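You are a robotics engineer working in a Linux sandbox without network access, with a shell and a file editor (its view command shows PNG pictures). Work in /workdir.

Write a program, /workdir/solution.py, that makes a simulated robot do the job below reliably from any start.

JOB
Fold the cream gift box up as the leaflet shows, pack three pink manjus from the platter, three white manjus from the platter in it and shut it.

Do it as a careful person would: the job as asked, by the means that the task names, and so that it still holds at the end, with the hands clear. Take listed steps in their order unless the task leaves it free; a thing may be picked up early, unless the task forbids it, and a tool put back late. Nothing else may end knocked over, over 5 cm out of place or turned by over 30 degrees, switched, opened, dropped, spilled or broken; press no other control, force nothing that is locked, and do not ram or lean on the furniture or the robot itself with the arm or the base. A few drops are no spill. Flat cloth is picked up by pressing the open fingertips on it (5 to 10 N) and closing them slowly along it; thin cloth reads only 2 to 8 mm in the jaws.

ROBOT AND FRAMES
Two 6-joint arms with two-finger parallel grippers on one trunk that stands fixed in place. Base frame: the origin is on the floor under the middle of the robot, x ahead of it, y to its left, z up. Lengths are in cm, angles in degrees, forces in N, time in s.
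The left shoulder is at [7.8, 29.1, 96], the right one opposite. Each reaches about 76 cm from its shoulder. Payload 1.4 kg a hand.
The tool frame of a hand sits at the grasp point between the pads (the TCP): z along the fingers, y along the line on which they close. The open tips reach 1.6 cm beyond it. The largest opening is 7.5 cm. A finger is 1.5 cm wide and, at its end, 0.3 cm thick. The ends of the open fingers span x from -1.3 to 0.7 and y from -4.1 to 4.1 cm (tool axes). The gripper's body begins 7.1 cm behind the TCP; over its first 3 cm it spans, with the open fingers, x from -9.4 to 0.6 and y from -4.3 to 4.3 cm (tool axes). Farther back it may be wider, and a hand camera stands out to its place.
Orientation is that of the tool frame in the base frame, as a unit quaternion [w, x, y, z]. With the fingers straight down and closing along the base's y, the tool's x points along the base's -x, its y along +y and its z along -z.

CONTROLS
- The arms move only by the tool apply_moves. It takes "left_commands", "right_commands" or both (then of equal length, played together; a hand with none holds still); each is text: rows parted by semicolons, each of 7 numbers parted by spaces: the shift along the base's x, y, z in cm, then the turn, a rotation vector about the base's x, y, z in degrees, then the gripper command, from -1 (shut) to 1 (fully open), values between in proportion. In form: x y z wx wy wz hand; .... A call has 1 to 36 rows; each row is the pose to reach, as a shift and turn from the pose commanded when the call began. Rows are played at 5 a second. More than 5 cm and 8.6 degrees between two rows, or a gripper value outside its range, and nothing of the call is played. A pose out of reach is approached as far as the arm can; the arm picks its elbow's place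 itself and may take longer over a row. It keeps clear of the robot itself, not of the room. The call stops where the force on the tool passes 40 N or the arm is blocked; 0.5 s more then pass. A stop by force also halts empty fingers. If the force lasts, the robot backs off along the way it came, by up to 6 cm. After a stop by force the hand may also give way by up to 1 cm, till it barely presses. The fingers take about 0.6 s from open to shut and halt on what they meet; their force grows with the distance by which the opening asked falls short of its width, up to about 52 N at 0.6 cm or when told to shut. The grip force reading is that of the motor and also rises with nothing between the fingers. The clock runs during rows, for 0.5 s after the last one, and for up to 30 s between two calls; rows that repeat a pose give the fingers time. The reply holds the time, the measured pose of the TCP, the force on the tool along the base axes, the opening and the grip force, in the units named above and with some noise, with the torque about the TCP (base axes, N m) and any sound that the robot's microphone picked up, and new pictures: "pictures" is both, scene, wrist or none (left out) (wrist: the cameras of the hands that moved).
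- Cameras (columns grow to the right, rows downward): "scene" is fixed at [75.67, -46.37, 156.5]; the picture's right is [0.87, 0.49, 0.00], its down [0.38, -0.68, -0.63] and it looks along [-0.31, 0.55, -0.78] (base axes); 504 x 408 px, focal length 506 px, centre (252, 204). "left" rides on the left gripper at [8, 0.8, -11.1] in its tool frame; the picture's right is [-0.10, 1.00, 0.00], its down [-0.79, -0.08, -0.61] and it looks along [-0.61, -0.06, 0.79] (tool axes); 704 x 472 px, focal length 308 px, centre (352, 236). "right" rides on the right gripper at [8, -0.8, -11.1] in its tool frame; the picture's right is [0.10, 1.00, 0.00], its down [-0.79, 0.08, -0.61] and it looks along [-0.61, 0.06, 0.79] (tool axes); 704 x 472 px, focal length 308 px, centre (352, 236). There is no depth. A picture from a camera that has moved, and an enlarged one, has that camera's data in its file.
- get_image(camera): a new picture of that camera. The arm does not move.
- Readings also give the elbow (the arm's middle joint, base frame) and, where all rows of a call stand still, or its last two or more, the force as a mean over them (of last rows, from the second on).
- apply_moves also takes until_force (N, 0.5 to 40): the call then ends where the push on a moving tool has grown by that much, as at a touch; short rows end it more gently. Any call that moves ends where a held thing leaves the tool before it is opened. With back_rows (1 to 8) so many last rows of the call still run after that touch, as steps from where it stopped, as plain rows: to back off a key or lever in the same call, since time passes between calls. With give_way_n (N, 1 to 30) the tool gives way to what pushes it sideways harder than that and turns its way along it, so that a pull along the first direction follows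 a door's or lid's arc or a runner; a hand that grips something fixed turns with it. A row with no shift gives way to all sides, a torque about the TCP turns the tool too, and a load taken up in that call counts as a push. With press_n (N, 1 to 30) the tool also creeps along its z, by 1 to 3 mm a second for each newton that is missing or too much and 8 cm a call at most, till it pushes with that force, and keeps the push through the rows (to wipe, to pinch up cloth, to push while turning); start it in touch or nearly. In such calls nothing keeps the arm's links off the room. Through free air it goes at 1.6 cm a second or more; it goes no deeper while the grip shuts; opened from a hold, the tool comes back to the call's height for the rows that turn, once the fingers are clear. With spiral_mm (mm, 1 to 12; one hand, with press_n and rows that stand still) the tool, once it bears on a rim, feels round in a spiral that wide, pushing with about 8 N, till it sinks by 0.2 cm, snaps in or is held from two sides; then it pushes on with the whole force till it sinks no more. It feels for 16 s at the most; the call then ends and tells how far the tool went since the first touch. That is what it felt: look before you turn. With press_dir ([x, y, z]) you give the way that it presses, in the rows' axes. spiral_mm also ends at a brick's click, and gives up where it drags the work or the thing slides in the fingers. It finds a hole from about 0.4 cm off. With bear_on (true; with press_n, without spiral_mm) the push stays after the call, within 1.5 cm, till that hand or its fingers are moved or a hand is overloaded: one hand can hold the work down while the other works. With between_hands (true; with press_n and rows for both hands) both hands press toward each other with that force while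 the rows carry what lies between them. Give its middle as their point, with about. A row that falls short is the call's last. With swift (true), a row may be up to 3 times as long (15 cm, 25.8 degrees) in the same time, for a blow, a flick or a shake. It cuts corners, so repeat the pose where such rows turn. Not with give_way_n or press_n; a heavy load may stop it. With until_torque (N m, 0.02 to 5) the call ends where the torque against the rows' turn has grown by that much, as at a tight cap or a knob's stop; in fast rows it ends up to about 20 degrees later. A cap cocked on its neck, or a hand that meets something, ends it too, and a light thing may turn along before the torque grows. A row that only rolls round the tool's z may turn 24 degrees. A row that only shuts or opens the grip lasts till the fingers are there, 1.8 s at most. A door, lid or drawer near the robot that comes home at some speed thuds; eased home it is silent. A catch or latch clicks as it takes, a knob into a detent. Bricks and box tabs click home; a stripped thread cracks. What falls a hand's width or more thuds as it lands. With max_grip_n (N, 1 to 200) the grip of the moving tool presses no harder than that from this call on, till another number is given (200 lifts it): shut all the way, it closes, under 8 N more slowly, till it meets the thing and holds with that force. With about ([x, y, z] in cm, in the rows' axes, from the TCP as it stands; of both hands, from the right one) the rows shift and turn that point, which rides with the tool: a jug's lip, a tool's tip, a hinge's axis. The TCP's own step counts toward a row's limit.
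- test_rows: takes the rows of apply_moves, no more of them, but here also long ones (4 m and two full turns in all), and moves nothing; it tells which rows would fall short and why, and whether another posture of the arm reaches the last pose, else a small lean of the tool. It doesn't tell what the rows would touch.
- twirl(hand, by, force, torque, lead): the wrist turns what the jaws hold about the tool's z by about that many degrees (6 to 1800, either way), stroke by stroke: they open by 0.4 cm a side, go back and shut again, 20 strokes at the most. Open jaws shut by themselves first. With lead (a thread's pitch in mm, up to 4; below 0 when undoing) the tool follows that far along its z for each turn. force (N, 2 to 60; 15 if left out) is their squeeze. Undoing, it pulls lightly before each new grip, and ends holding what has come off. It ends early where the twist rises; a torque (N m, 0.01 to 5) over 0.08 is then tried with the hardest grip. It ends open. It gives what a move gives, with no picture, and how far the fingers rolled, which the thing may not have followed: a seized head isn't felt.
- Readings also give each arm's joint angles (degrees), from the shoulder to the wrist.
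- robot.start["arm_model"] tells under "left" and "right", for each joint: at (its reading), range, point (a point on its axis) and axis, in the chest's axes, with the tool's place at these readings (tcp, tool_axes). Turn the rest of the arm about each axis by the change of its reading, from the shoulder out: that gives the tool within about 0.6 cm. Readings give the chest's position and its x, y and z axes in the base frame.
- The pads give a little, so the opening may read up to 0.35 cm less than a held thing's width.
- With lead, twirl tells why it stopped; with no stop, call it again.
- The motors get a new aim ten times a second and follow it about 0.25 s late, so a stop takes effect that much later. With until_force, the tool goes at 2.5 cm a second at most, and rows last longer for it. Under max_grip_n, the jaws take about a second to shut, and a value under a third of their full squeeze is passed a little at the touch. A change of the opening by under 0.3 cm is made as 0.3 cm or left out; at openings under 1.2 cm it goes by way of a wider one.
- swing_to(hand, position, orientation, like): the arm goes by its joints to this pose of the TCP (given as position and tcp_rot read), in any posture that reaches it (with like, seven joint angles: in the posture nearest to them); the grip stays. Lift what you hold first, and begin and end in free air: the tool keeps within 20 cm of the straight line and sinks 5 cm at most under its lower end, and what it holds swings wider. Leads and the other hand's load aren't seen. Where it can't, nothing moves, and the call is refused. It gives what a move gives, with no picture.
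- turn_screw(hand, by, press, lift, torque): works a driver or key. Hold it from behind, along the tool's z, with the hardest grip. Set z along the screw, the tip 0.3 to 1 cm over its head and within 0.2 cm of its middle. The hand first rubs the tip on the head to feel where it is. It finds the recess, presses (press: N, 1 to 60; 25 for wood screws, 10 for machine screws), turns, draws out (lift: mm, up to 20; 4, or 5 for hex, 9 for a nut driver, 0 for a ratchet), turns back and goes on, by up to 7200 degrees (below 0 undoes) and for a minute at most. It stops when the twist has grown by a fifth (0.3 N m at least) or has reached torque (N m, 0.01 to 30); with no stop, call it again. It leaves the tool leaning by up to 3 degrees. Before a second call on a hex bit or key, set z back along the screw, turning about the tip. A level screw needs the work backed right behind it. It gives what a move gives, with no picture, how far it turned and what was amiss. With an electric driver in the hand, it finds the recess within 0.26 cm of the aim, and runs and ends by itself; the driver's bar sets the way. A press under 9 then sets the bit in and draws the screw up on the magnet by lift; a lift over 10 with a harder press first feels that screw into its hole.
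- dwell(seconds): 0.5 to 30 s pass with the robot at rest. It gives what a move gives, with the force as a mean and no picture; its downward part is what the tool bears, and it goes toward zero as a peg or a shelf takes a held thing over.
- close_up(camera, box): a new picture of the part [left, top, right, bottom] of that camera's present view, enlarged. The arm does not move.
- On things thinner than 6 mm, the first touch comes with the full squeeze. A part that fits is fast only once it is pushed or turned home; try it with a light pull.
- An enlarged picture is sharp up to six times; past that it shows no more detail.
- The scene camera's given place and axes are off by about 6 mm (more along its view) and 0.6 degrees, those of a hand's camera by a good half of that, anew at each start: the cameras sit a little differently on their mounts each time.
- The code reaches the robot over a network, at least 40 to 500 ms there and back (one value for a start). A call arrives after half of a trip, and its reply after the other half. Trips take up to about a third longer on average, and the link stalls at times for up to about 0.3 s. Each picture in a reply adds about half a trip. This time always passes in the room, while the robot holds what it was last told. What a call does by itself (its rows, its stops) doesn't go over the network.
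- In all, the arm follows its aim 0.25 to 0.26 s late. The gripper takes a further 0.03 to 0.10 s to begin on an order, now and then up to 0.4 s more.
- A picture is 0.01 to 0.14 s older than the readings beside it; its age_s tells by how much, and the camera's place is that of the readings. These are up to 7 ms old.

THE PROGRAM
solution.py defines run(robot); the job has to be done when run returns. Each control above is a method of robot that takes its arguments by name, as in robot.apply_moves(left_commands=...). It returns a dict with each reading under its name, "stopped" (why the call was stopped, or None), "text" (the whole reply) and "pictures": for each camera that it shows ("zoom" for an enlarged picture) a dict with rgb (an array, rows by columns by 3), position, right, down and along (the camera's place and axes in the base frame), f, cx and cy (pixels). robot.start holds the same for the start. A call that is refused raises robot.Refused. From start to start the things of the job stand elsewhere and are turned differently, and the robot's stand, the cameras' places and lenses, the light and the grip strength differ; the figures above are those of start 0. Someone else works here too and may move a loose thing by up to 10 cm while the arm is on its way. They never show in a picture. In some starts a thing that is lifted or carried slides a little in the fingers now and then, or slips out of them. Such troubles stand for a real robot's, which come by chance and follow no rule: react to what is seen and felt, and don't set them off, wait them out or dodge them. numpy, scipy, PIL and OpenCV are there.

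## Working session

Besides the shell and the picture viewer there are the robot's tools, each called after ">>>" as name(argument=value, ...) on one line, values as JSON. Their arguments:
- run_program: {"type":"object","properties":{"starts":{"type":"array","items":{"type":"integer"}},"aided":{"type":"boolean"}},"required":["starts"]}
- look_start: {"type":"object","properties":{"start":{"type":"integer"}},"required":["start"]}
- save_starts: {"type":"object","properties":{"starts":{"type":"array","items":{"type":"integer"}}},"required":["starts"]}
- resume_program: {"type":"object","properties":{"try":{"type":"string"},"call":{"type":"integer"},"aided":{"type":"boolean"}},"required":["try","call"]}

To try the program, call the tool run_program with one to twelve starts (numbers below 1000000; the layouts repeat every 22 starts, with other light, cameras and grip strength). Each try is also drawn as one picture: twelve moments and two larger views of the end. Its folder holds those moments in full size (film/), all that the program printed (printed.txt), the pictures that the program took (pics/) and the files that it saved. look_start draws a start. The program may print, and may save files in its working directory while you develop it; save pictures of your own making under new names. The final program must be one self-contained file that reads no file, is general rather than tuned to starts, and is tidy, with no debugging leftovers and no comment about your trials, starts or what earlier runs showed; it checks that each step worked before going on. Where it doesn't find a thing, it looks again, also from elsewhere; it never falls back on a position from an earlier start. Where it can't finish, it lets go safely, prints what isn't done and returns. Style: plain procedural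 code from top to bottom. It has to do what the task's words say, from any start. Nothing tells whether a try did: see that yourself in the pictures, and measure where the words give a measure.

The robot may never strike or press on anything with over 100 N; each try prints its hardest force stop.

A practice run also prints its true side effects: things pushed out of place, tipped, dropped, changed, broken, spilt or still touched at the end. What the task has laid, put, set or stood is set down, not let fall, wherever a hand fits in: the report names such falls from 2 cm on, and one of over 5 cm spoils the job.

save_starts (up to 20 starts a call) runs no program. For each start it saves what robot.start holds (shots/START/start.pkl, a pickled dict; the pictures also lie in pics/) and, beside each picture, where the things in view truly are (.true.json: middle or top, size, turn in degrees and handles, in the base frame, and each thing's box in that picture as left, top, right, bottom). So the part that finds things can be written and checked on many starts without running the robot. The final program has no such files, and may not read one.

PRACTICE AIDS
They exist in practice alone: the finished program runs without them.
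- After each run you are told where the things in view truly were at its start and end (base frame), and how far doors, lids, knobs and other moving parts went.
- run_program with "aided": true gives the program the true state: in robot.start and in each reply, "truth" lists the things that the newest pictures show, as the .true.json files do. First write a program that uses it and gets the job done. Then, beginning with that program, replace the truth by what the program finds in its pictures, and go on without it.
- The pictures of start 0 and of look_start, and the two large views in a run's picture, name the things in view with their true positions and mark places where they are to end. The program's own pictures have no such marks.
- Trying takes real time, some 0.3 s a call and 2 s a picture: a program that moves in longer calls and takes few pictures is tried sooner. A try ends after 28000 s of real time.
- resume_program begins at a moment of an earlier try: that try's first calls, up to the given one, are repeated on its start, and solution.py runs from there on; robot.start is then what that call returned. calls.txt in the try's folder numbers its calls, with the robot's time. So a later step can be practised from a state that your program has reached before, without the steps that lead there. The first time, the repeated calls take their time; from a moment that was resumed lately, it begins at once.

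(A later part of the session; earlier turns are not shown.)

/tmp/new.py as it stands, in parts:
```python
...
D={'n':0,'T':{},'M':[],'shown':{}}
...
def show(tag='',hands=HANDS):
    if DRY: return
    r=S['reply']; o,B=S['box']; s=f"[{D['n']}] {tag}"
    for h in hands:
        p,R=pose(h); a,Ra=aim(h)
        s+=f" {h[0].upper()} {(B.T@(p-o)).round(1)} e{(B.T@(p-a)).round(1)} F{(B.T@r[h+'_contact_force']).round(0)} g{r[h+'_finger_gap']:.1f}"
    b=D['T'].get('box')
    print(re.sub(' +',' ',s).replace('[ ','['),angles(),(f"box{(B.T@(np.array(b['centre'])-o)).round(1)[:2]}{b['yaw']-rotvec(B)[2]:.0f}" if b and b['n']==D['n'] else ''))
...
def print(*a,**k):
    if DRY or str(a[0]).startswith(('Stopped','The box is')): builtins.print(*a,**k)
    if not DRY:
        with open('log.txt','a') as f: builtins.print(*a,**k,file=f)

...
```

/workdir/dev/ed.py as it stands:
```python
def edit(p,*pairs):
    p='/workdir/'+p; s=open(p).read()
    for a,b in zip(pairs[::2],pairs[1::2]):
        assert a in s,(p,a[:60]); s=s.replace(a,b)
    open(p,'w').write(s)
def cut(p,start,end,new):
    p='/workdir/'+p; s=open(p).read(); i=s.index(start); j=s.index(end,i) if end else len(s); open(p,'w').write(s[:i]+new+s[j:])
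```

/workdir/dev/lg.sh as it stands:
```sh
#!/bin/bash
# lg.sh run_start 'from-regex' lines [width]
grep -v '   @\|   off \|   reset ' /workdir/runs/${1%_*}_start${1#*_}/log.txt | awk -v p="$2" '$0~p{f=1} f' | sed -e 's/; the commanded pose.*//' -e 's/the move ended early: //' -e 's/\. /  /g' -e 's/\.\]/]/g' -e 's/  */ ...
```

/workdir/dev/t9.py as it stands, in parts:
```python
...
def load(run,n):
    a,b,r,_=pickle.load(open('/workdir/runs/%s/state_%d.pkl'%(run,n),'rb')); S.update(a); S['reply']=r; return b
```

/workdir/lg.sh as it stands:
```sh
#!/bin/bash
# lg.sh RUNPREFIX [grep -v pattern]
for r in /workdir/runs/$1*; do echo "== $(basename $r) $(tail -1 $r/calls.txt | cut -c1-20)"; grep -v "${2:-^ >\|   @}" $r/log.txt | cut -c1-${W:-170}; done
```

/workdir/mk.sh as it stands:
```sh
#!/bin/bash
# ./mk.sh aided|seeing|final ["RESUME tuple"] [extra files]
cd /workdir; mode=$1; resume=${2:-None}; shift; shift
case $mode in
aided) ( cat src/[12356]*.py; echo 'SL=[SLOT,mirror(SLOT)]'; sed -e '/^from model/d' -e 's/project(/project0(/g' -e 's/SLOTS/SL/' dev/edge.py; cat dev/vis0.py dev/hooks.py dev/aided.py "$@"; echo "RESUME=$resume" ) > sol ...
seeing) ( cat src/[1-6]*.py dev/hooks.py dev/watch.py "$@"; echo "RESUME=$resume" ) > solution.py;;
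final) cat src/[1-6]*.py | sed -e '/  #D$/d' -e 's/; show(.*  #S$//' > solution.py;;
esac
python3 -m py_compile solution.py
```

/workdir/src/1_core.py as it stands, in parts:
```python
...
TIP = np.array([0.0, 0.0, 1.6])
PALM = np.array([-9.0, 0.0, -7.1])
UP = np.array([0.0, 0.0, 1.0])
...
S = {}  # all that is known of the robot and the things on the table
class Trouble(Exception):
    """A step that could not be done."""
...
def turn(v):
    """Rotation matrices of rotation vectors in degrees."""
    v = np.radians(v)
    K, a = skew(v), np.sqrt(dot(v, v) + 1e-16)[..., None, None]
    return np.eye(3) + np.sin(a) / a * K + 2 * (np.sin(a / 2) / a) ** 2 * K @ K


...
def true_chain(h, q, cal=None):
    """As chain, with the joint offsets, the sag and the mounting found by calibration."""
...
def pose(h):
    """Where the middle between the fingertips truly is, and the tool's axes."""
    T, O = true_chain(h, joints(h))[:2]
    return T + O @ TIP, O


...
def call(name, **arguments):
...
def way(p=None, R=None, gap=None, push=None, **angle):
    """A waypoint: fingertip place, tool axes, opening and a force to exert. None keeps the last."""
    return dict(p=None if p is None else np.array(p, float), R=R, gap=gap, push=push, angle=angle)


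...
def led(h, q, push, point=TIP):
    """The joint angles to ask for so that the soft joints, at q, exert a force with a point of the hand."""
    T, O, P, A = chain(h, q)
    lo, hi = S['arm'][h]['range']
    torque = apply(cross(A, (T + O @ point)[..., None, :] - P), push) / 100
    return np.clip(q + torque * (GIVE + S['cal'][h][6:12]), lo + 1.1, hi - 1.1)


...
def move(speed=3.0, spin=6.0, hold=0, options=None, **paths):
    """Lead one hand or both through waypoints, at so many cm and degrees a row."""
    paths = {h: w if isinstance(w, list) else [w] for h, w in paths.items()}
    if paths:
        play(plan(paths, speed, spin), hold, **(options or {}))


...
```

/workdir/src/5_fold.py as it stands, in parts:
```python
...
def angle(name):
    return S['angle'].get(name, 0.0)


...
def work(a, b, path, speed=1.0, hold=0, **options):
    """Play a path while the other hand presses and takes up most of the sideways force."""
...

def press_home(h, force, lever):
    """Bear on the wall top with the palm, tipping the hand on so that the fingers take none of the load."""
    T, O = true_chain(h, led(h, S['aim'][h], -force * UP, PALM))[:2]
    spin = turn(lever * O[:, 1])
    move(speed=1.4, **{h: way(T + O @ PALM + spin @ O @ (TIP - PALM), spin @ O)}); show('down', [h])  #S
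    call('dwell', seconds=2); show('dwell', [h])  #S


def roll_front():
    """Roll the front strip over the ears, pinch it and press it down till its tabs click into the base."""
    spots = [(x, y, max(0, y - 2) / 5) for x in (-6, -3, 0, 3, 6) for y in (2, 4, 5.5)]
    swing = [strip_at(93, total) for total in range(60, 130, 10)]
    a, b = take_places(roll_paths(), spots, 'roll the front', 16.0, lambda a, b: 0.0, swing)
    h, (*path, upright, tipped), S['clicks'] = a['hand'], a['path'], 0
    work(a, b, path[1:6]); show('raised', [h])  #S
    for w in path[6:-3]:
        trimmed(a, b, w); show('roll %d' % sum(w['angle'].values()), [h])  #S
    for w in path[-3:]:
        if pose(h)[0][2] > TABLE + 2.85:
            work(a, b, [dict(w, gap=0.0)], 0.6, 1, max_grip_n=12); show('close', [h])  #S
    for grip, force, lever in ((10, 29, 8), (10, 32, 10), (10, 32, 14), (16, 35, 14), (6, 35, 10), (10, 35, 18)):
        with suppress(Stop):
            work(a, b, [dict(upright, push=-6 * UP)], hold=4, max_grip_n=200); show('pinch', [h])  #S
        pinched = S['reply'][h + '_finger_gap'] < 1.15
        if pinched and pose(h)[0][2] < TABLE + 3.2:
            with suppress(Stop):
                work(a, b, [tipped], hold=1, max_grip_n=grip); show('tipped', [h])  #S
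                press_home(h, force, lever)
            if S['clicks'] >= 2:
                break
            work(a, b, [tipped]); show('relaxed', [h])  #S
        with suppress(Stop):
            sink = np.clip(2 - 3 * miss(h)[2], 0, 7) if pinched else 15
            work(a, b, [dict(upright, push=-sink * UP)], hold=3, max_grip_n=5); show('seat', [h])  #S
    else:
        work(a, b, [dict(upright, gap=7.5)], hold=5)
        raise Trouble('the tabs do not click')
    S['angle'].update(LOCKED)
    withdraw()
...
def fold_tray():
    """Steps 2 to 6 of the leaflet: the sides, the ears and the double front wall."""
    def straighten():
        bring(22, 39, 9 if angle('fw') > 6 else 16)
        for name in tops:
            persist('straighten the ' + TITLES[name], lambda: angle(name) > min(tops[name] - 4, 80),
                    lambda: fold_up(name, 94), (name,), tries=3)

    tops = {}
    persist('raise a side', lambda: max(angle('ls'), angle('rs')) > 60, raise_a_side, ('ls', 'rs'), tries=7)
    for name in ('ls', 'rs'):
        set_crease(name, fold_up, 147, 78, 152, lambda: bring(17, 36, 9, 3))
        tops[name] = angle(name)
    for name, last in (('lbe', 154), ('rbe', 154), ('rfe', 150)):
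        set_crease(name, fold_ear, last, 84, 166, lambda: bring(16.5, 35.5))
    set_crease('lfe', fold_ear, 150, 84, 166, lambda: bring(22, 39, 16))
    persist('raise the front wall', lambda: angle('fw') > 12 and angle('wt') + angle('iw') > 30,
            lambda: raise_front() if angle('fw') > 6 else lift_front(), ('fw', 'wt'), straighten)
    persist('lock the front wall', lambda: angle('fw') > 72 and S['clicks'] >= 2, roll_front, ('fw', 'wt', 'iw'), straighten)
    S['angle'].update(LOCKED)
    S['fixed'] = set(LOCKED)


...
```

View /workdir/view/a.png

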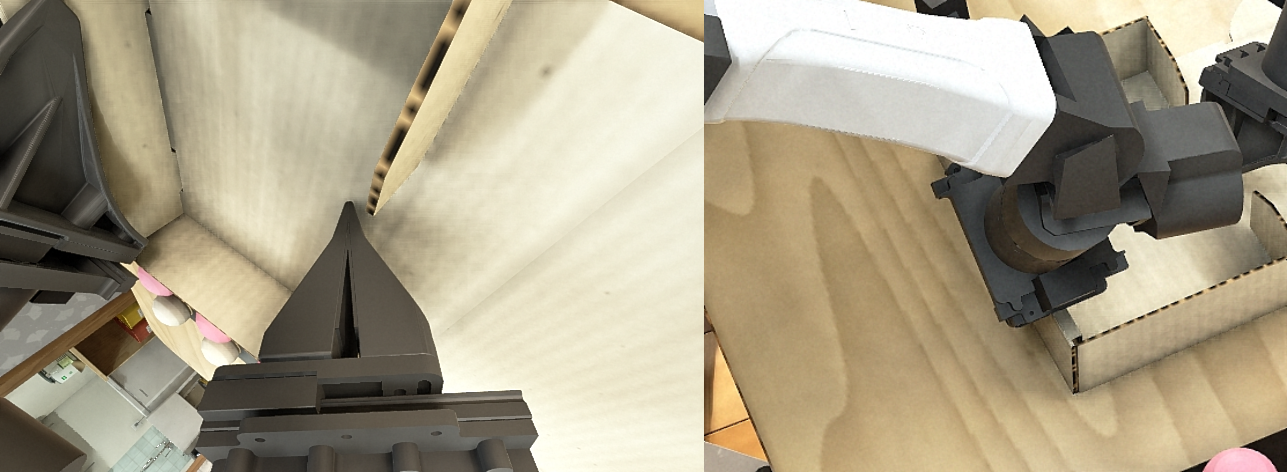

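```bash
cd /workdir; cat > /tmp/e.py <<'E'
from ed import *
cut('src/5_fold.py','def press_home','def roll_front','''def press_home(h, most, lever):
    """Bear on the wall top with the palm, harder by steps, tipping the hand on so that the fingers take none of the load."""
    q = S['aim'][h]
    for force in np.linspace(10, most, 4):
        T, O = true_chain(h, led(h, q, -force * UP, PALM))[:2]
        spin = turn(lever * O[:, 1])
        move(speed=1.4, hold=4, **{h: way(T + O @ PALM + spin @ O @ (TIP - PALM), spin @ O)}); show('down', [h])  #S
        if S['clicks'] >= 2:
            return


''')
edit('src/5_fold.py',"lambda: angle('fw') > 72 and S['clicks'] >= 2, roll_front","lambda: angle('fw') > (72 if S['clicks'] >= 2 else 84), roll_front")
E
cd dev; PYTHONPATH=. python3 /tmp/e.py; cd ..
cat > dev/x_press.py <<'E'

NP=[0]; _ph=press_home
def press_home(h, force, lever):
    NP[0]+=1
    if NP[0]>2: return _ph(h,force,lever)
    T, O = true_chain(h, led(h, S['aim'][h], -force * UP, PALM))[:2]
    spin = turn(lever * O[:, 1])
    move(speed=1.4, **{h: way(T + O @ PALM + spin @ O @ (TIP - PALM), spin @ O)}); show('old down', [h])
    call('dwell', seconds=2); show('dwell', [h])
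def fold_lid(): raise Trouble('experiment over')
E
./mk.sh seeing "[('091_start22',258,1),('091_start26',396,4),('091_start42',443,4)]" dev/x_press.py && echo ok; grep '   @' runs/091_start42/log.txt | cut -d' ' -f5 | tr '\n' ' '
```

```text
ok
46 55 64 80 97 106 122 138 156 165 182 199 216 225 242 255 269 287 327 336 353 372 389 398 409 427 443 454 463 474 485 496 507 518 
```

>>> resume_program(try="091_start22", call=258, aided=true)

```text
start 22: the program ran to its end; ended at 891 s after 33 calls; force stops 0; side effects: none; picture: runs/093_start22/film.png
truly, at the start (base frame, cm): cream gift box middle [40.8, 15.8, 72.1], turned -46.0 degrees; pink manju middle [63.1, 0.9, 74.2], turned -45.0 degrees; cream gift box inside top [40.9, 16.0, 72.3], turned -46.0 degrees; pink manju middle [57.6, -4.6, 74.2], turned -45.0 degrees; pink manju middle [52.1, -10.1, 74.2], turned -45.0 degrees; white manju middle [57.8, -15.8, 74.2], turned -45.0 degrees; white manju middle [63.3, -10.2, 74.2], turned -45.0 degrees; white manju middle [68.8, -4.7, 74.2], turned -45.0 degrees; cream gift box left front ear middle [24.6, 17.9, 72.1], turned to -0.0 degrees (shut 90.0, open 0.0); cream gift box front wall middle [33.4, 8.8, 72.1], turned to -0.0 degrees (shut 90.0, open 0.0); cream gift box wall top middle [31.3, 6.8, 72.1], turned to -0.0 degrees (shut 90.0, open 0.0); cream gift box left side middle [32.0, 25.0, 72.1], turned to 0.0 degrees (shut 90.0, open 0.0); cream gift box inner wall middle [29.3, 4.8, 72.1], turned to -0.0 degrees (shut 90.0, open 0.0); cream gift box right front ear middle [42.2, -0.4, 72.1], turned to -0.0 degrees (shut 90.0, open 0.0); cream gift box left back ear middle [39.3, 32.1, 72.1], turned to 0.0 degrees (shut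 90.0, open 0.0); cream gift box back wall middle [48.2, 22.9, 72.1], turned to -0.0 degrees (shut 90.0, open 0.0)
truly, at the end (base frame, cm): cream gift box middle [44.2, 12.0, 72.2], turned -45.0 degrees; pink manju middle [63.1, 0.9, 74.2], turned -45.0 degrees; cream gift box inside top [44.3, 12.1, 72.3], turned -45.0 degrees; pink manju middle [57.6, -4.6, 74.2], turned -45.0 degrees; pink manju middle [52.1, -10.1, 74.2], turned -45.0 degrees; white manju middle [57.8, -15.8, 74.2], turned -45.0 degrees; white manju middle [63.3, -10.2, 74.2], turned -45.0 degrees; white manju middle [68.8, -4.7, 74.2], turned -45.0 degrees; cream gift box left lid wing middle [50.2, 34.6, 72.2], turned to 0.0 degrees (shut 90.0, open 0.0); cream gift box left back ear middle [44.1, 22.3, 74.7], turned to 91.2 degrees (shut 90.0, open 0.0); cream gift box left side middle [36.9, 19.2, 74.7], turned to 89.0 degrees (shut 90.0, open 0.0); cream gift box back wall middle [51.4, 19.3, 72.2], turned to 0.0 degrees (shut 90.0, open 0.0); cream gift box lid middle [58.2, 26.2, 72.1], turned to -0.0 degrees (shut 90.0, open 0.0); cream gift box lid flap middle [64.7, 32.7, 72.2], turned to 0.0 degrees (shut 90.0, open 0.0); cream gift box wall top middle [39.0, 6.8, 77.3], turned to 84.0 degrees (shut 90.0, open 0.0); gift box leaflet middle [72.5, 42.4, 85.3], turned -46.0 degrees
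truly, parts that move: cream gift box left front ear turns from 90 (shut) to 0 (open) degrees: -0 at the start, -0 to 105.6 on the way, 89.6 at the end; cream gift box front wall turns from 90 (shut) to 0 (open) degrees: -0 at the start, -0 to 90.5 on the way, 89.5 at the end; cream gift box wall top turns from 90 (shut) to 0 (open) degrees: -0 at the start, -0 to 85.6 on the way, 84 at the end; cream gift box left side turns from 90 (shut) to 0 (open) degrees: 0 at the start, 0 to 89 on the way, 89 at the end; cream gift box inner wall turns from 90 (shut) to 0 (open) degrees: -0 at the start, -0 to 124.7 on the way, 95.2 at the end; cream gift box right front ear turns from 90 (shut) to 0 (open) degrees: -0 at the start, -0 to 87.8 on the way, 87.7 at the end; cream gift box left back ear turns from 90 (shut) to 0 (open) degrees: 0 at the start, 0 to 91.2 on the way, 91.2 at the end; cream gift box back wall turns from 90 (shut) to 0 (open) degrees: -0 at the start, -0 to -0 on the way, 0 at the end
Stopped: experiment over. Not done: fold the back wall, the wings and the flap; bring the manjus within reach; pack the pink manjus; pack the white manjus; leave the platter at its place; shut the box.
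```

```bash
cd /workdir; dev/lg.sh 093_22 'roll 220' 40 160
```

```text
[275] roll 220 R [-3.7 -6.2 3 ] e[0.1 0 -0.4] F[-1 -1 6] g3.4 lfe=90 fw=90 wt=10 ls=84 iw=120 box[1 0.7]0
[276] close R [-3.7 -6.2 2.8] e[0.1 0.1 -0.1] F[-0 -1 11] g3.0 wt=16 iw=122 box[1 0.7]0
[277] pinch R [-3.8 -7.1 2.7] e[-0 0.1 0.4] F[-0 -2 7] g1.1 wt=46 ls=87 iw=125 box[1 0.7]0
[278] tipped R [-3.8 -7.1 2.8] e[0 0.2 0.5] F[-1 -0 3] g1.0 wt=55 iw=121 box[1 0.7]0
 # 279 heard: click, click
 # 279 stopped in row 8 (right hand): the arm was blocked
 = [290] look u21.7 v39.1 -45 q0.86 e[-0 -0] -0 rfe84 lfe93/90 fw90 wt53/84 iw114
Stopped: experiment over Not done: fold the back wall, the wings and the flap; bring the manjus within reach; pack the pink manjus; pack the white manjus; leave
```

```bash
cd /workdir; cat > /tmp/e.py <<'E'
from ed import *
edit('src/5_fold.py',"for grip, force, lever in ((10, 29, 8), (10, 32, 10), (10, 32, 14), (16, 35, 14), (6, 35, 10), (10, 35, 18)):",
"for gap, force, lever in ((1.0, 29, 8), (0.0, 32, 10), (1.15, 32, 10), (0.9, 35, 14), (1.3, 35, 10), (1.0, 35, 18)):",
"work(a, b, [tipped], hold=1, max_grip_n=grip); show('tipped', [h])","work(a, b, [dict(tipped, gap=0.0)], max_grip_n=10)\n                work(a, b, [dict(tipped, gap=gap)], hold=2); show('tipped', [h]); print('   grip', S['reply'][h + '_finger_force'])",
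"work(a, b, [tipped]); show('relaxed', [h])","work(a, b, [dict(tipped, gap=gap)]); show('relaxed', [h])")
E
cd dev; PYTHONPATH=. python3 /tmp/e.py; cd ..
cat > dev/x_press.py <<'E'

def fold_lid(): raise Trouble('experiment over')
E
./mk.sh seeing "[('091_start22',258,1),('091_start26',396,4),('091_start42',443,4)]" dev/x_press.py && echo ok
```

```text
ok
```

>>> resume_program(try="091_start22", call=258, aided=true)

```text
start 22: the program ran to its end; ended at 1137 s after 127 calls; force stops 0; side effects: none; picture: runs/094_start22/film.png
truly, at the start (base frame, cm): cream gift box middle [40.8, 15.8, 72.1], turned -46.0 degrees; pink manju middle [63.1, 0.9, 74.2], turned -45.0 degrees; cream gift box inside top [40.9, 16.0, 72.3], turned -46.0 degrees; pink manju middle [57.6, -4.6, 74.2], turned -45.0 degrees; pink manju middle [52.1, -10.1, 74.2], turned -45.0 degrees; white manju middle [57.8, -15.8, 74.2], turned -45.0 degrees; white manju middle [63.3, -10.2, 74.2], turned -45.0 degrees; white manju middle [68.8, -4.7, 74.2], turned -45.0 degrees; cream gift box left front ear middle [24.6, 17.9, 72.1], turned to -0.0 degrees (shut 90.0, open 0.0); cream gift box front wall middle [33.4, 8.8, 72.1], turned to -0.0 degrees (shut 90.0, open 0.0); cream gift box wall top middle [31.3, 6.8, 72.1], turned to -0.0 degrees (shut 90.0, open 0.0); cream gift box left side middle [32.0, 25.0, 72.1], turned to 0.0 degrees (shut 90.0, open 0.0); cream gift box inner wall middle [29.3, 4.8, 72.1], turned to -0.0 degrees (shut 90.0, open 0.0); cream gift box right front ear middle [42.2, -0.4, 72.1], turned to -0.0 degrees (shut 90.0, open 0.0); cream gift box left back ear middle [39.3, 32.1, 72.1], turned to 0.0 degrees (shut 90.0, open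 0.0); cream gift box back wall middle [48.2, 22.9, 72.1], turned to -0.0 degrees (shut 90.0, open 0.0)
truly, at the end (base frame, cm): cream gift box middle [44.0, 11.4, 72.2], turned -44.0 degrees; pink manju middle [63.1, 0.9, 74.2], turned -45.0 degrees; cream gift box inside top [44.1, 11.5, 72.3], turned -44.0 degrees; pink manju middle [57.6, -4.6, 74.2], turned -45.0 degrees; pink manju middle [52.1, -10.1, 74.2], turned -45.0 degrees; white manju middle [57.8, -15.8, 74.2], turned -45.0 degrees; white manju middle [63.3, -10.2, 74.2], turned -45.0 degrees; white manju middle [68.8, -4.7, 74.2], turned -45.0 degrees; cream gift box left lid wing middle [49.6, 34.1, 72.2], turned to 0.0 degrees (shut 90.0, open 0.0); cream gift box left back ear middle [43.5, 22.0, 75.1], turned to 91.0 degrees (shut 90.0, open 0.0); cream gift box left side middle [36.5, 18.7, 74.7], turned to 82.4 degrees (shut 90.0, open 0.0); cream gift box lid middle [57.8, 25.8, 72.2], turned to -0.0 degrees (shut 90.0, open 0.0); cream gift box back wall middle [51.1, 18.8, 72.2], turned to 0.0 degrees (shut 90.0, open 0.0); cream gift box lid flap middle [64.2, 32.5, 72.2], turned to 0.0 degrees (shut 90.0, open 0.0); gift box leaflet middle [72.5, 42.4, 85.3], turned -46.0 degrees; cream gift box inner wall middle [38.2, 5.3, 77.9], turned to 62.9 degrees (shut 90.0, open 0.0)
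truly, parts that move: cream gift box left front ear turns from 90 (shut) to 0 (open) degrees: -0 at the start, -0 to 120.3 on the way, 88.9 at the end; cream gift box front wall turns from 90 (shut) to 0 (open) degrees: -0 at the start, -0 to 90.6 on the way, 52.2 at the end; cream gift box wall top turns from 90 (shut) to 0 (open) degrees: -0 at the start, -0 to 73.3 on the way, 41 at the end; cream gift box left side turns from 90 (shut) to 0 (open) degrees: 0 at the start, 0 to 92 on the way, 82.4 at the end; cream gift box inner wall turns from 90 (shut) to 0 (open) degrees: -0 at the start, -0 to 124.5 on the way, 62.9 at the end; cream gift box right front ear turns from 90 (shut) to 0 (open) degrees: -0 at the start, -0 to 107 on the way, 87.7 at the end; cream gift box left back ear turns from 90 (shut) to 0 (open) degrees: 0 at the start, 0 to 91.2 on the way, 91 at the end; cream gift box back wall turns from 90 (shut) to 0 (open) degrees: -0 at the start, -0 to 2.2 on the way, 0 at the end
Stopped: could not lock the front wall. Not done: fold the tray; fold the back wall, the wings and the flap; bring the manjus within reach; pack the pink manjus; pack the white manjus; leave the platter at its place; shut the box.
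```

>>> resume_program(try="091_start42", call=443, aided=true)

```text
start 42: the program ran to its end; ended at 1786 s after 164 calls; force stops 0; side effects: none; picture: runs/095_start42/film.png
truly, at the start (base frame, cm): cream gift box middle [35.5, 28.2, 72.1], turned -33.0 degrees; pink manju middle [54.1, 6.0, 74.2], turned -45.0 degrees; cream gift box inside top [35.6, 28.4, 72.3], turned -33.0 degrees; pink manju middle [59.6, 11.5, 74.2], turned -45.0 degrees; pink manju middle [48.6, 0.5, 74.2], turned -45.0 degrees; white manju middle [59.8, 0.4, 74.2], turned -45.0 degrees; white manju middle [65.3, 5.9, 74.2], turned -45.0 degrees; white manju middle [54.2, -5.2, 74.2], turned -45.0 degrees; cream gift box wall top middle [28.4, 17.2, 72.1], turned to -0.0 degrees (shut 90.0, open 0.0); cream gift box front wall middle [30.0, 19.6, 72.1], turned to -0.0 degrees (shut 90.0, open 0.0); cream gift box inner wall middle [26.9, 14.8, 72.1], turned to -0.0 degrees (shut 90.0, open 0.0); cream gift box left front ear middle [19.3, 26.4, 72.1], turned to -0.0 degrees (shut 90.0, open 0.0); cream gift box right front ear middle [40.7, 12.7, 72.1], turned to -0.0 degrees (shut 90.0, open 0.0); cream gift box left side middle [24.8, 35.1, 72.1], turned to 0.0 degrees (shut 90.0, open 0.0); cream gift box right side middle [46.2, 21.4, 72.1], turned to 0.0 degrees (shut 90.0, open 0.0); cream gift box back wall middle [41.0, 36.8, 72.1], turned to -0.0 degrees (shut 90.0, open 0.0)
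truly, at the end (base frame, cm): white manju middle [42.9, 8.0, 73.7], turned -70.0 degrees; cream gift box left side middle [28.6, 17.2, 74.7], turned to 90.5 degrees (shut 90.0, open 0.0); cream gift box back wall middle [41.2, 15.6, 74.7], turned to 87.7 degrees (shut 90.0, open 0.0); cream gift box lid middle [36.3, 10.6, 77.0], turned to 94.5 degrees (shut 90.0, open 0.0); gift box leaflet middle [69.9, 53.2, 85.3], turned -47.0 degrees; cream gift box wall top middle [30.6, 4.9, 77.3], turned to 78.7 degrees (shut 90.0, open 0.0)
truly, parts that move: cream gift box wall top turns from 90 (shut) to 0 (open) degrees: -0 at the start, -0 to 80.1 on the way, 78.7 at the end; cream gift box front wall turns from 90 (shut) to 0 (open) degrees: -0 at the start, -0.1 to 90.8 on the way, 89.5 at the end; cream gift box inner wall turns from 90 (shut) to 0 (open) degrees: -0 at the start, -0 to 126.8 on the way, 100.3 at the end; cream gift box left front ear turns from 90 (shut) to 0 (open) degrees: -0 at the start, -1.2 to 149 on the way, 89.6 at the end; cream gift box right front ear turns from 90 (shut) to 0 (open) degrees: -0 at the start, -10.2 to 149.5 on the way, 89.6 at the end; cream gift box left side turns from 90 (shut) to 0 (open) degrees: 0 at the start, 0 to 139.4 on the way, 90.5 at the end; cream gift box right side turns from 90 (shut) to 0 (open) degrees: 0 at the start, 0 to 139.5 on the way, 89.8 at the end; cream gift box back wall turns from 90 (shut) to 0 (open) degrees: -0 at the start, -1 to 90.5 on the way, 87.7 at the end
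The box is folded, packed and shut.
```

```bash
cd /workdir; dev/lg.sh 094_22 'roll 220' 30 160; dev/lg.sh 095_42 'pack' 70 170 | grep -v 'down \|grip '
```

```text
[275] roll 220 R [-3.7 -6.2 3.2] e[0.1 0 -0.2] F[0 -1 5] g3.2 lfe=90 fw=90 ls=84 iw=122 box[1 0.7]0
[276] close R [-3.8 -6.3 2.8] e[0 0 -0.1] F[0 -3 11] g2.8 wt=16 iw=123 box[1 0.7]0
[277] pinch R [-3.9 -7.1 2.7] e[-0.1 0.1 0.4] F[-1 -3 7] g1.0 wt=49 ls=87 iw=124 box[1 0.7]0
[279] tipped R [-4 -6.9 3 ] e[-0.2 0.3 0.7] F[0 2 0] g1.4 wt=46 iw=122 box[1 0.7]0
 grip 5.9
[280] down R [-4.2 -7.1 4.2] e[0.1 2.1 3.8] F[-2 -2 13] g1.1 wt=48 iw=118 box[1 0.7]0
[281] down R [-4.1 -7.2 4.1] e[0.3 3.5 5.8] F[-0 1 22] g1.1 wt=52 iw=116 box[1 0.7]0
[282] down R [-4.3 -7.4 3.9] e[0.3 4.8 7.7] F[-0 0 25] g1.1 wt=62 iw=107 box[1 0.7]0
 # 283 stopped in row 6 (right hand): the arm was blocked
[284] relaxed R [-4.2 -7 4.1] e[-0.4 0.2 1.8] F[2 2 5] g1.1 wt=63 iw=110 box[0.9 0.7]0
[285] seat R [-3.6 -7.3 0.3] e[0.2 -0 -2 ] F[1 3 2] g0.9 wt=62 iw=118 box[0.9 0.7]0
[286] pinch R [-3.6 -7.2 0.3] e[0.2 0 -1.9] F[0 4 2] g0.9 box[0.9 0.7]0
[288] tipped R [-3 -7.8 1.1] e[0.8 -0.5 -1.2] F[-5 -2 6] g0.9 wt=63 iw=117 box[1.5 0.2]3
 grip 25.2
 # 289 stopped in row 6 (right hand): the arm was blocked
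[290] relaxed R [-2.7 -7.4 2.1] e[1 -0.2 -0.2] F[-0 -1 3] g0.9 wt=64 iw=116 bw=2 box[1.7 0.5]3
[291] seat R [-3.6 -7.5 0.7] e[0.2 -0.3 -1.6] F[1 2 -4] g0.9 box[1.1 0.4]0
[292] pinch R [-3.6 -7.6 0.6] e[0.2 -0.3 -1.7] F[1 -0 -3] g0.9 wt=63 bw=1 box[1.1 0.4]0
[294] tipped R [-3.9 -7.7 2.9] e[-0.1 -0.4 0.6] F[-1 -4 5] g1.1 iw=113 box[1.4 0.1]1
 grip 3.0
[295] down R [-4.3 -7.7 5 ] e[0.1 1.5 4.1] F[0 -2 14] g1.2 wt=67 ls=88 iw=91 box[1.4 0.1]1
[296] down R [-4.3 -7.9 4.8] e[0.2 3 6.4] F[1 -2 22] g1.2 wt=73 iw=82 box[1.4 0.1]1
 # 297 stopped in row 5 (right hand): the held thing left the tool
Trying to lock the front wall: the right hand is held up
 = [308] look u22.0 v38.6 -43 q0.74 e[-0.1 -0.1] -1 lfe87 fw52 wt49 iw115
 > roll the front r c0.2 wt1.6 p[4 -10 6] z[0 0] l c1.6 rbe1.5 p[0 6 0] z[0.2 -0.5] ap2.3
Trying to lock the front wall: the right hand is held up
 = [323] look u22.1 v38.6 -43 q0.71 e[-0.1 -0 ] -1 lfe84/89 fw54 wt36 iw117
 > roll the front r c0.2 wt1.6 p[-4 -10 6] z[0 0] l c1.8 lbe1.7 p[-0 4 0] z[0.2 -0.5] ap1.6
[330] raised R [-4.2 -7.8 5.1] e[-0.4 0.2 2.7] F[0 -4 10] g2.9 lfe=114 fw=70 wt=44 ls=91 iw=73 box[1 0.6]-1
 > pack l c0.1 bw1.1 p[13 6 7] z[0.2 0 ] l c0.3 ls0.4 p[-6 -3 7] z[0 0] l c2.6 manjus3.7 p[13 6 7] z[0.2 0 ] 
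 food 446 left [] []
Trying to pack a pink manju: the hand does not see the manju at its place
 = [452] look u17.5 v31.9 -45 q0.81 e[ 0.1 -0.1] -0
 > pack l c0.2 bw1.1 p[13 6 7] z[0.2 0 ] l c0.5 ls0.4 p[-6 -3 7] z[0 0] l c2.7 manjus3.7 p[13 6 7] z[0.2 0 ] 
 food 456 left [] []
[465] set L [-6.1 -3.3 1 ] e[-0.1 -0.2 -0.1] F[-1 0 1] g4.6 fw=90 lfe=90 ls=91 lbe=90 box[0.8 0.8]-0
 = [469] look u17.4 v31.9 -45 q0.80 e[ 0 -0.2] -0
 > pack l c0.4 rlw0.9 p[16 17 7] z[0.4 0.1] l c0.7 rs0.2 p[6 -3 7] z[0.3 -0.4] l c2.9 rlw3.2 p[16 17 7] z[0.4 0.1] 
 food 473 left [] []
Trying to pack a pink manju: the hand does not see the manju at its place
 = [479] look u17.4 v31.9 -45 q0.83 e[ 0 -0.2] -0
 > pack l c0.6 rlw1.6 p[16 17 7] z[0.5 -0 ] l c0.8 iw0.4 p[6 -3 7] z[0.4 -0.4] l c3.1 rlw3.4 p[16 17 7] z[0.5 -0 ] 
 food 483 left [] []
[493] set L [6.3 -3.3 1.2] e[-0.2 -0.2 -0.2] F[-1 0 1] g4.5 box[0.8 0.8]-0
 = [497] look u17.4 v31.9 -45 q0.82 e[ 0 -0.2] -0
 > pack r c0.2 manjus4.1 p[24 2 7] z[0.1 0.3] r c0.2 rbe1.6 p[-0 3 7] z[-0.1 0.3] r c3.0 manjus3.4 p[24 2 7] z[0.1 0.3] 
 food 501 right [0.2] [5]
[514] set R [0 3.3 1 ] e[-0.1 -0.2 -0.1] F[0 -0 0] g4.4 box[0.8 0.8]-0
 = [518] look u17.4 v31.9 -45 q0.82 e[ 0 -0.2] -0
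 > pack r c0.4 manjus4.6 p[24 10 7] z[0.1 0.5] r c0.5 ls0.3 p[-6 3 7] z[-0.3 0.5] r c3.8 manjus3.5 p[24 10 7] z[0.1 0.5] 
 food 522 right [0.2] [5]
 # 527 stopped in row 10 (right hand): the held thing left the tool
Trying to pack a white manju: what was held has left the fingers
 = [534] look u17.4 v31.9 -45 q0.82 e[ 0 -0.2] -0
 > pack r c0.5 rs5.1 p[20 8 7] z[-0 0.5] r c0.6 lbe0.3 p[-6 3 7] z[-0.3 0.3] r c3.6 manjus3.5 p[20 8 7] z[-0 0.5] 
 food 538 right [0.2] [7]
[547] set R [-6.1 3.3 0.8] e[0 -0.2 -0.3] F[-0 -1 1] g4.5 box[0.8 0.8]-0
 = [551] look u17.4 v31.9 -45 q0.80 e[ 0 -0.2] 1
 > pack l c0.7 rs2.6 p[24 18 7] z[0.4 0.5] l c0.6 rbe0.4 p[6 3 7] z[0.6 0.3] l c3.0 manjus3.5 p[24 18 7] z[0.4 0.5] 
 food 555 left [0.1] [5]
[563] set L [6.5 3.5 0.7] e[-0.1 -0.1 -0.3] F[1 -0 1] g4.5 box[0.9 0.8]1
 = [567] look u17.4 v31.9 -45 q0.78 e[ 0 -0.2] 1
 > shut the lid l c1.1 rbe1.0 p[3 28 10] z[0.6 -0.4] r c1.4 robot0.2 p[3 -10 7] z[-0.2 0.6] ap0.8
[572] seat R [3 -8 4.4] e[0 -0.6 -0.4] F[1 -6 15] g1.8 fw=90 box[0.9 0.8]1
[588] lid L [3.2 5.6 6.3] e[0.2 0.5 -0.1] F[2 4 0] g7.4 bw=90 l=56 box[0.8 0.9]1
[590] free L [3.2 5.2 6.2] e[0.2 0.3 0 ] F[-0 1 2] g7.4 fw=90 l=61 box[0.8 0.6]-0
 = [591] look u17.3 v31.7 -45 q0.61 e[-0 -0.2] 0 rbe84/90 l61 llw40
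[593] tuck L [2.9 4.9 6.2] e[-0.1 -0.1 -0 ] F[-0 3 0] g7.4 R [3.3 -5.2 8.4] e[0.2 -0.1 -0.3] F[0 -4 1] g0.0 bw=88 l=66 lf=114 box[0.8 0.8]0
[594] in L [2.9 4.4 5.4] e[-0.1 -0.2 -0.1] F[3 3 3] g7.4 R [3.3 -6 5.4] e[0.2 -0.3 -0.6] F[0 -3 0] g0.0 bw=90 l=76 lf=110 box[0.8 0.8]0
[599] press L [1.9 4.4 4.2] e[-1.1 -0 -0.6] F[0 2 11] g7.4 bw=89 l=94 lf=87 box[0.8 0.8]0
 = [604] look u17.3 v31.6 -45 q0.64 e[ 0.1 -0.1] 0 rbe78/90 lbe79/90 bw87 l96 llw45/93 lf89
 = [606] look u17.3 v31.6 -45 q0.64 e[ 0.1 -0.1] 0 rbe78/90 lbe79 bw87 l96 llw45/93 lf89
The box is folded, packed and shut.
```

```bash
cd /workdir
cat > /tmp/e.py <<'E'
from ed import *
edit('src/5_fold.py',"work(a, b, [dict(tipped, gap=0.0)], max_grip_n=10)\n                work(a, b, [dict(tipped, gap=gap)], hold=2); show('tipped', [h]); print('   grip', S['reply'][h + '_finger_force'])",
"probe(a, b, upright, tipped)  #D\n                work(a, b, [tipped], hold=1, max_grip_n=grip); show('tipped', [h])  #S",
"work(a, b, [dict(tipped, gap=gap)]); show('relaxed', [h])","work(a, b, [tipped]); show('relaxed', [h])",
"for gap, force, lever in ((1.0, 29, 8), (0.0, 32, 10), (1.15, 32, 10), (0.9, 35, 14), (1.3, 35, 10), (1.0, 35, 18)):",
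"for grip, force, lever in ((10, 29, 8), (10, 32, 10), (10, 32, 14), (16, 35, 14), (6, 35, 10), (10, 35, 18)):")
E
cd dev; PYTHONPATH=. python3 /tmp/e.py; cd ..
cat > dev/x_press.py <<'E'

def fold_lid(): raise Trouble('experiment over')
NP=[0]
def probe(a,b,upright,tipped):
    NP[0]+=1
    if NP[0]>1: return
    h=a['hand']
    def say(t): r=S['reply']; print('  ',t,r[h+'_finger_gap'],r[h+'_finger_force'],'z%.1f'%(pose(h)[0][2]-72),D['T']['wt']['now'],D['T']['iw']['now'])
    say('hard')
    for g in (10,10,10,6,16,10):
        work(a,b,[upright],hold=2,max_grip_n=g); say('limit %d'%g)
        work(a,b,[upright],hold=4); say('   later')
        work(a,b,[dict(upright,push=-6*UP)],hold=4,max_grip_n=200); say('hard')
    for g in (10,14,7,10):
        work(a,b,[dict(upright,gap=1.2)],hold=2,max_grip_n=g); say('open 1.2')
        work(a,b,[upright],hold=5); say('   reshut %d'%g)
        work(a,b,[dict(upright,push=-6*UP)],hold=4,max_grip_n=200); say('hard')
E
./mk.sh seeing "[('091_start22',258,1),('091_start26',396,4),('091_start42',443,4)]" dev/x_press.py && echo ok
```

```text
ok
```

>>> resume_program(try="091_start22", call=258, aided=true)

```text
start 22: the program ran to its end; ended at 973 s after 72 calls; force stops 0; side effects: none; picture: runs/096_start22/film.png
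truly, at the start (base frame, cm): cream gift box middle [40.8, 15.8, 72.1], turned -46.0 degrees; pink manju middle [63.1, 0.9, 74.2], turned -45.0 degrees; cream gift box inside top [40.9, 16.0, 72.3], turned -46.0 degrees; pink manju middle [57.6, -4.6, 74.2], turned -45.0 degrees; pink manju middle [52.1, -10.1, 74.2], turned -45.0 degrees; white manju middle [57.8, -15.8, 74.2], turned -45.0 degrees; white manju middle [63.3, -10.2, 74.2], turned -45.0 degrees; white manju middle [68.8, -4.7, 74.2], turned -45.0 degrees; cream gift box left front ear middle [24.6, 17.9, 72.1], turned to -0.0 degrees (shut 90.0, open 0.0); cream gift box front wall middle [33.4, 8.8, 72.1], turned to -0.0 degrees (shut 90.0, open 0.0); cream gift box wall top middle [31.3, 6.8, 72.1], turned to -0.0 degrees (shut 90.0, open 0.0); cream gift box left side middle [32.0, 25.0, 72.1], turned to 0.0 degrees (shut 90.0, open 0.0); cream gift box inner wall middle [29.3, 4.8, 72.1], turned to -0.0 degrees (shut 90.0, open 0.0); cream gift box right front ear middle [42.2, -0.4, 72.1], turned to -0.0 degrees (shut 90.0, open 0.0); cream gift box left back ear middle [39.3, 32.1, 72.1], turned to 0.0 degrees (shut 90.0, open 0.0); cream gift box back wall middle [48.2, 22.9, 72.1], turned to -0.0 degrees (shut 90.0, open 0.0)
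truly, at the end (base frame, cm): cream gift box middle [44.2, 11.4, 72.2], turned -43.0 degrees; pink manju middle [63.1, 0.9, 74.2], turned -45.0 degrees; cream gift box inside top [44.3, 11.5, 72.3], turned -43.0 degrees; pink manju middle [57.6, -4.6, 74.2], turned -45.0 degrees; pink manju middle [52.1, -10.1, 74.2], turned -45.0 degrees; white manju middle [57.8, -15.8, 74.2], turned -45.0 degrees; white manju middle [63.3, -10.2, 74.2], turned -45.0 degrees; white manju middle [68.8, -4.7, 74.2], turned -45.0 degrees; cream gift box left lid wing middle [49.4, 34.2, 72.2], turned to 0.0 degrees (shut 90.0, open 0.0); cream gift box left back ear middle [43.7, 21.7, 74.8], turned to 91.1 degrees (shut 90.0, open 0.0); cream gift box left side middle [36.7, 18.3, 74.7], turned to 88.8 degrees (shut 90.0, open 0.0); cream gift box lid middle [57.7, 26.1, 72.1], turned to -0.0 degrees (shut 90.0, open 0.0); cream gift box back wall middle [51.1, 18.9, 72.2], turned to 0.0 degrees (shut 90.0, open 0.0); cream gift box lid flap middle [64.0, 32.8, 72.2], turned to 0.0 degrees (shut 90.0, open 0.0); gift box leaflet middle [72.5, 42.4, 85.3], turned -46.0 degrees; cream gift box wall top middle [39.2, 6.0, 77.3], turned to 78.6 degrees (shut 90.0, open 0.0)
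truly, parts that move: cream gift box left front ear turns from 90 (shut) to 0 (open) degrees: -0 at the start, -0 to 102.9 on the way, 89.6 at the end; cream gift box front wall turns from 90 (shut) to 0 (open) degrees: -0 at the start, -0 to 90.6 on the way, 89.6 at the end; cream gift box wall top turns from 90 (shut) to 0 (open) degrees: -0 at the start, -0 to 80 on the way, 78.6 at the end; cream gift box left side turns from 90 (shut) to 0 (open) degrees: 0 at the start, 0 to 88.8 on the way, 88.8 at the end; cream gift box inner wall turns from 90 (shut) to 0 (open) degrees: -0 at the start, -0 to 123.6 on the way, 100.4 at the end; cream gift box right front ear turns from 90 (shut) to 0 (open) degrees: -0 at the start, -0 to 87.8 on the way, 87.7 at the end; cream gift box left back ear turns from 90 (shut) to 0 (open) degrees: 0 at the start, 0 to 91.2 on the way, 91.1 at the end; cream gift box back wall turns from 90 (shut) to 0 (open) degrees: -0 at the start, -0 to 0.1 on the way, 0 at the end
Stopped: experiment over. Not done: fold the back wall, the wings and the flap; bring the manjus within reach; pack the pink manjus; pack the white manjus; leave the platter at its place; shut the box.
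```

```bash
cd /workdir; dev/lg.sh 096_22 'pinch' 60 130
```

```text
[279] pinch R [-3.8 -7.2 2.1] e[0 0 -0.2] F[0 1 2] g0.8 wt=56 ls=88 iw=123 box[1 0.7]0
 hard 0.84 36.9 z2.1 56.5 122.6
 limit 10 0.84 36.7 z2.2 57.8 121.6
 later 0.84 36.3 z2.2 57.9 121.4
 hard 0.84 36.9 z2.1 58.2 121.2
 limit 10 0.84 36.4 z2.2 58.4 121.0
 later 0.84 36.5 z2.2 58.5 120.9
 hard 0.84 37.0 z2.1 58.7 120.7
 limit 10 0.84 36.7 z2.2 58.8 120.6
 later 0.84 36.9 z2.2 58.8 120.6
 hard 0.84 36.9 z2.1 59.1 120.4
 limit 6 0.84 37.2 z2.2 59.0 120.4
 later 0.84 36.8 z2.2 59.0 120.4
 hard 0.84 37.0 z2.1 59.0 120.4
 limit 16 0.84 36.7 z2.2 59.2 120.2
 later 0.84 36.9 z2.2 59.2 120.2
 hard 0.84 37.2 z2.1 59.3 120.1
 limit 10 0.84 36.3 z2.2 59.4 120.1
 later 0.84 36.8 z2.1 59.4 120.1
 hard 0.84 36.3 z2.1 59.4 120.1
 open 1.2 1.03 5.1 z2.2 55.7 120.6
 reshut 10 0.86 20.1 z2.2 58.5 120.8
 hard 0.86 20.3 z2.1 58.9 120.4
 open 1.2 1.22 2.8 z2.2 55.2 118.3
 reshut 14 0.89 11.1 z2.3 58.1 120.6
 hard 0.82 51.9 z2.1 58.8 120.7
 open 1.2 1.14 4.4 z2.3 53.3 120.8
 reshut 7 1.14 5.2 z2.3 53.3 120.8
 hard 0.82 38.5 z2.1 57.8 121.6
 open 1.2 1.06 4.9 z2.3 54.5 120.7
 reshut 10 0.87 16.3 z2.3 58.3 120.9
 hard 0.86 16.8 z2.2 59.2 120.3
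[310] tipped R [-3.9 -7.3 2.5] e[-0.1 -0 0.2] F[-3 -4 3] g0.9 wt=60 iw=120 box[1 0.5]0
[311] down R [-3.7 -7.7 2.8] e[0.6 1.6 2.4] F[-5 -5 12] g0.9 wt=61 iw=118 box[1.2 0.3]1
 # 312 stopped in row 6 (right hand): the arm was blocked
[313] relaxed R [-3.7 -7.5 3 ] e[0.1 -0.3 0.7] F[1 -0 2] g0.9 wt=71 ls=88 iw=109 box[1.2 0.3]2
[314] seat R [-3.3 -7.5 2.2] e[0.5 -0.3 -0.1] F[2 -1 3] g0.9 wt=66 iw=114 box[1.2 0.3]2
[315] pinch R [-3.3 -7.5 2.2] e[0.5 -0.3 -0.1] F[2 -1 4] g0.9 box[1.2 0.3]2
[316] tipped R [-3.7 -7.5 2.3] e[0.1 -0.3 -0 ] F[-3 -5 5] g0.9 box[1.2 0.3]2
[317] down R [-3.8 -7.8 3.3] e[0.6 1.4 2.4] F[-3 -1 13] g0.9 wt=71 iw=109 box[1.4 0.2]2
 # 318 heard: click, click
 # 318 stopped in row 7 (right hand): the arm was blocked
 = [329] look u22.2 v38.7 -43 q0.87 e[-0.1 -0 ] -0 rfe86 lfe86/90 fw91 wt61 iw115
Stopped: experiment over Not done: fold the back wall, the wings and the flap; bring the manjus within reach; pack the pink manjus
```

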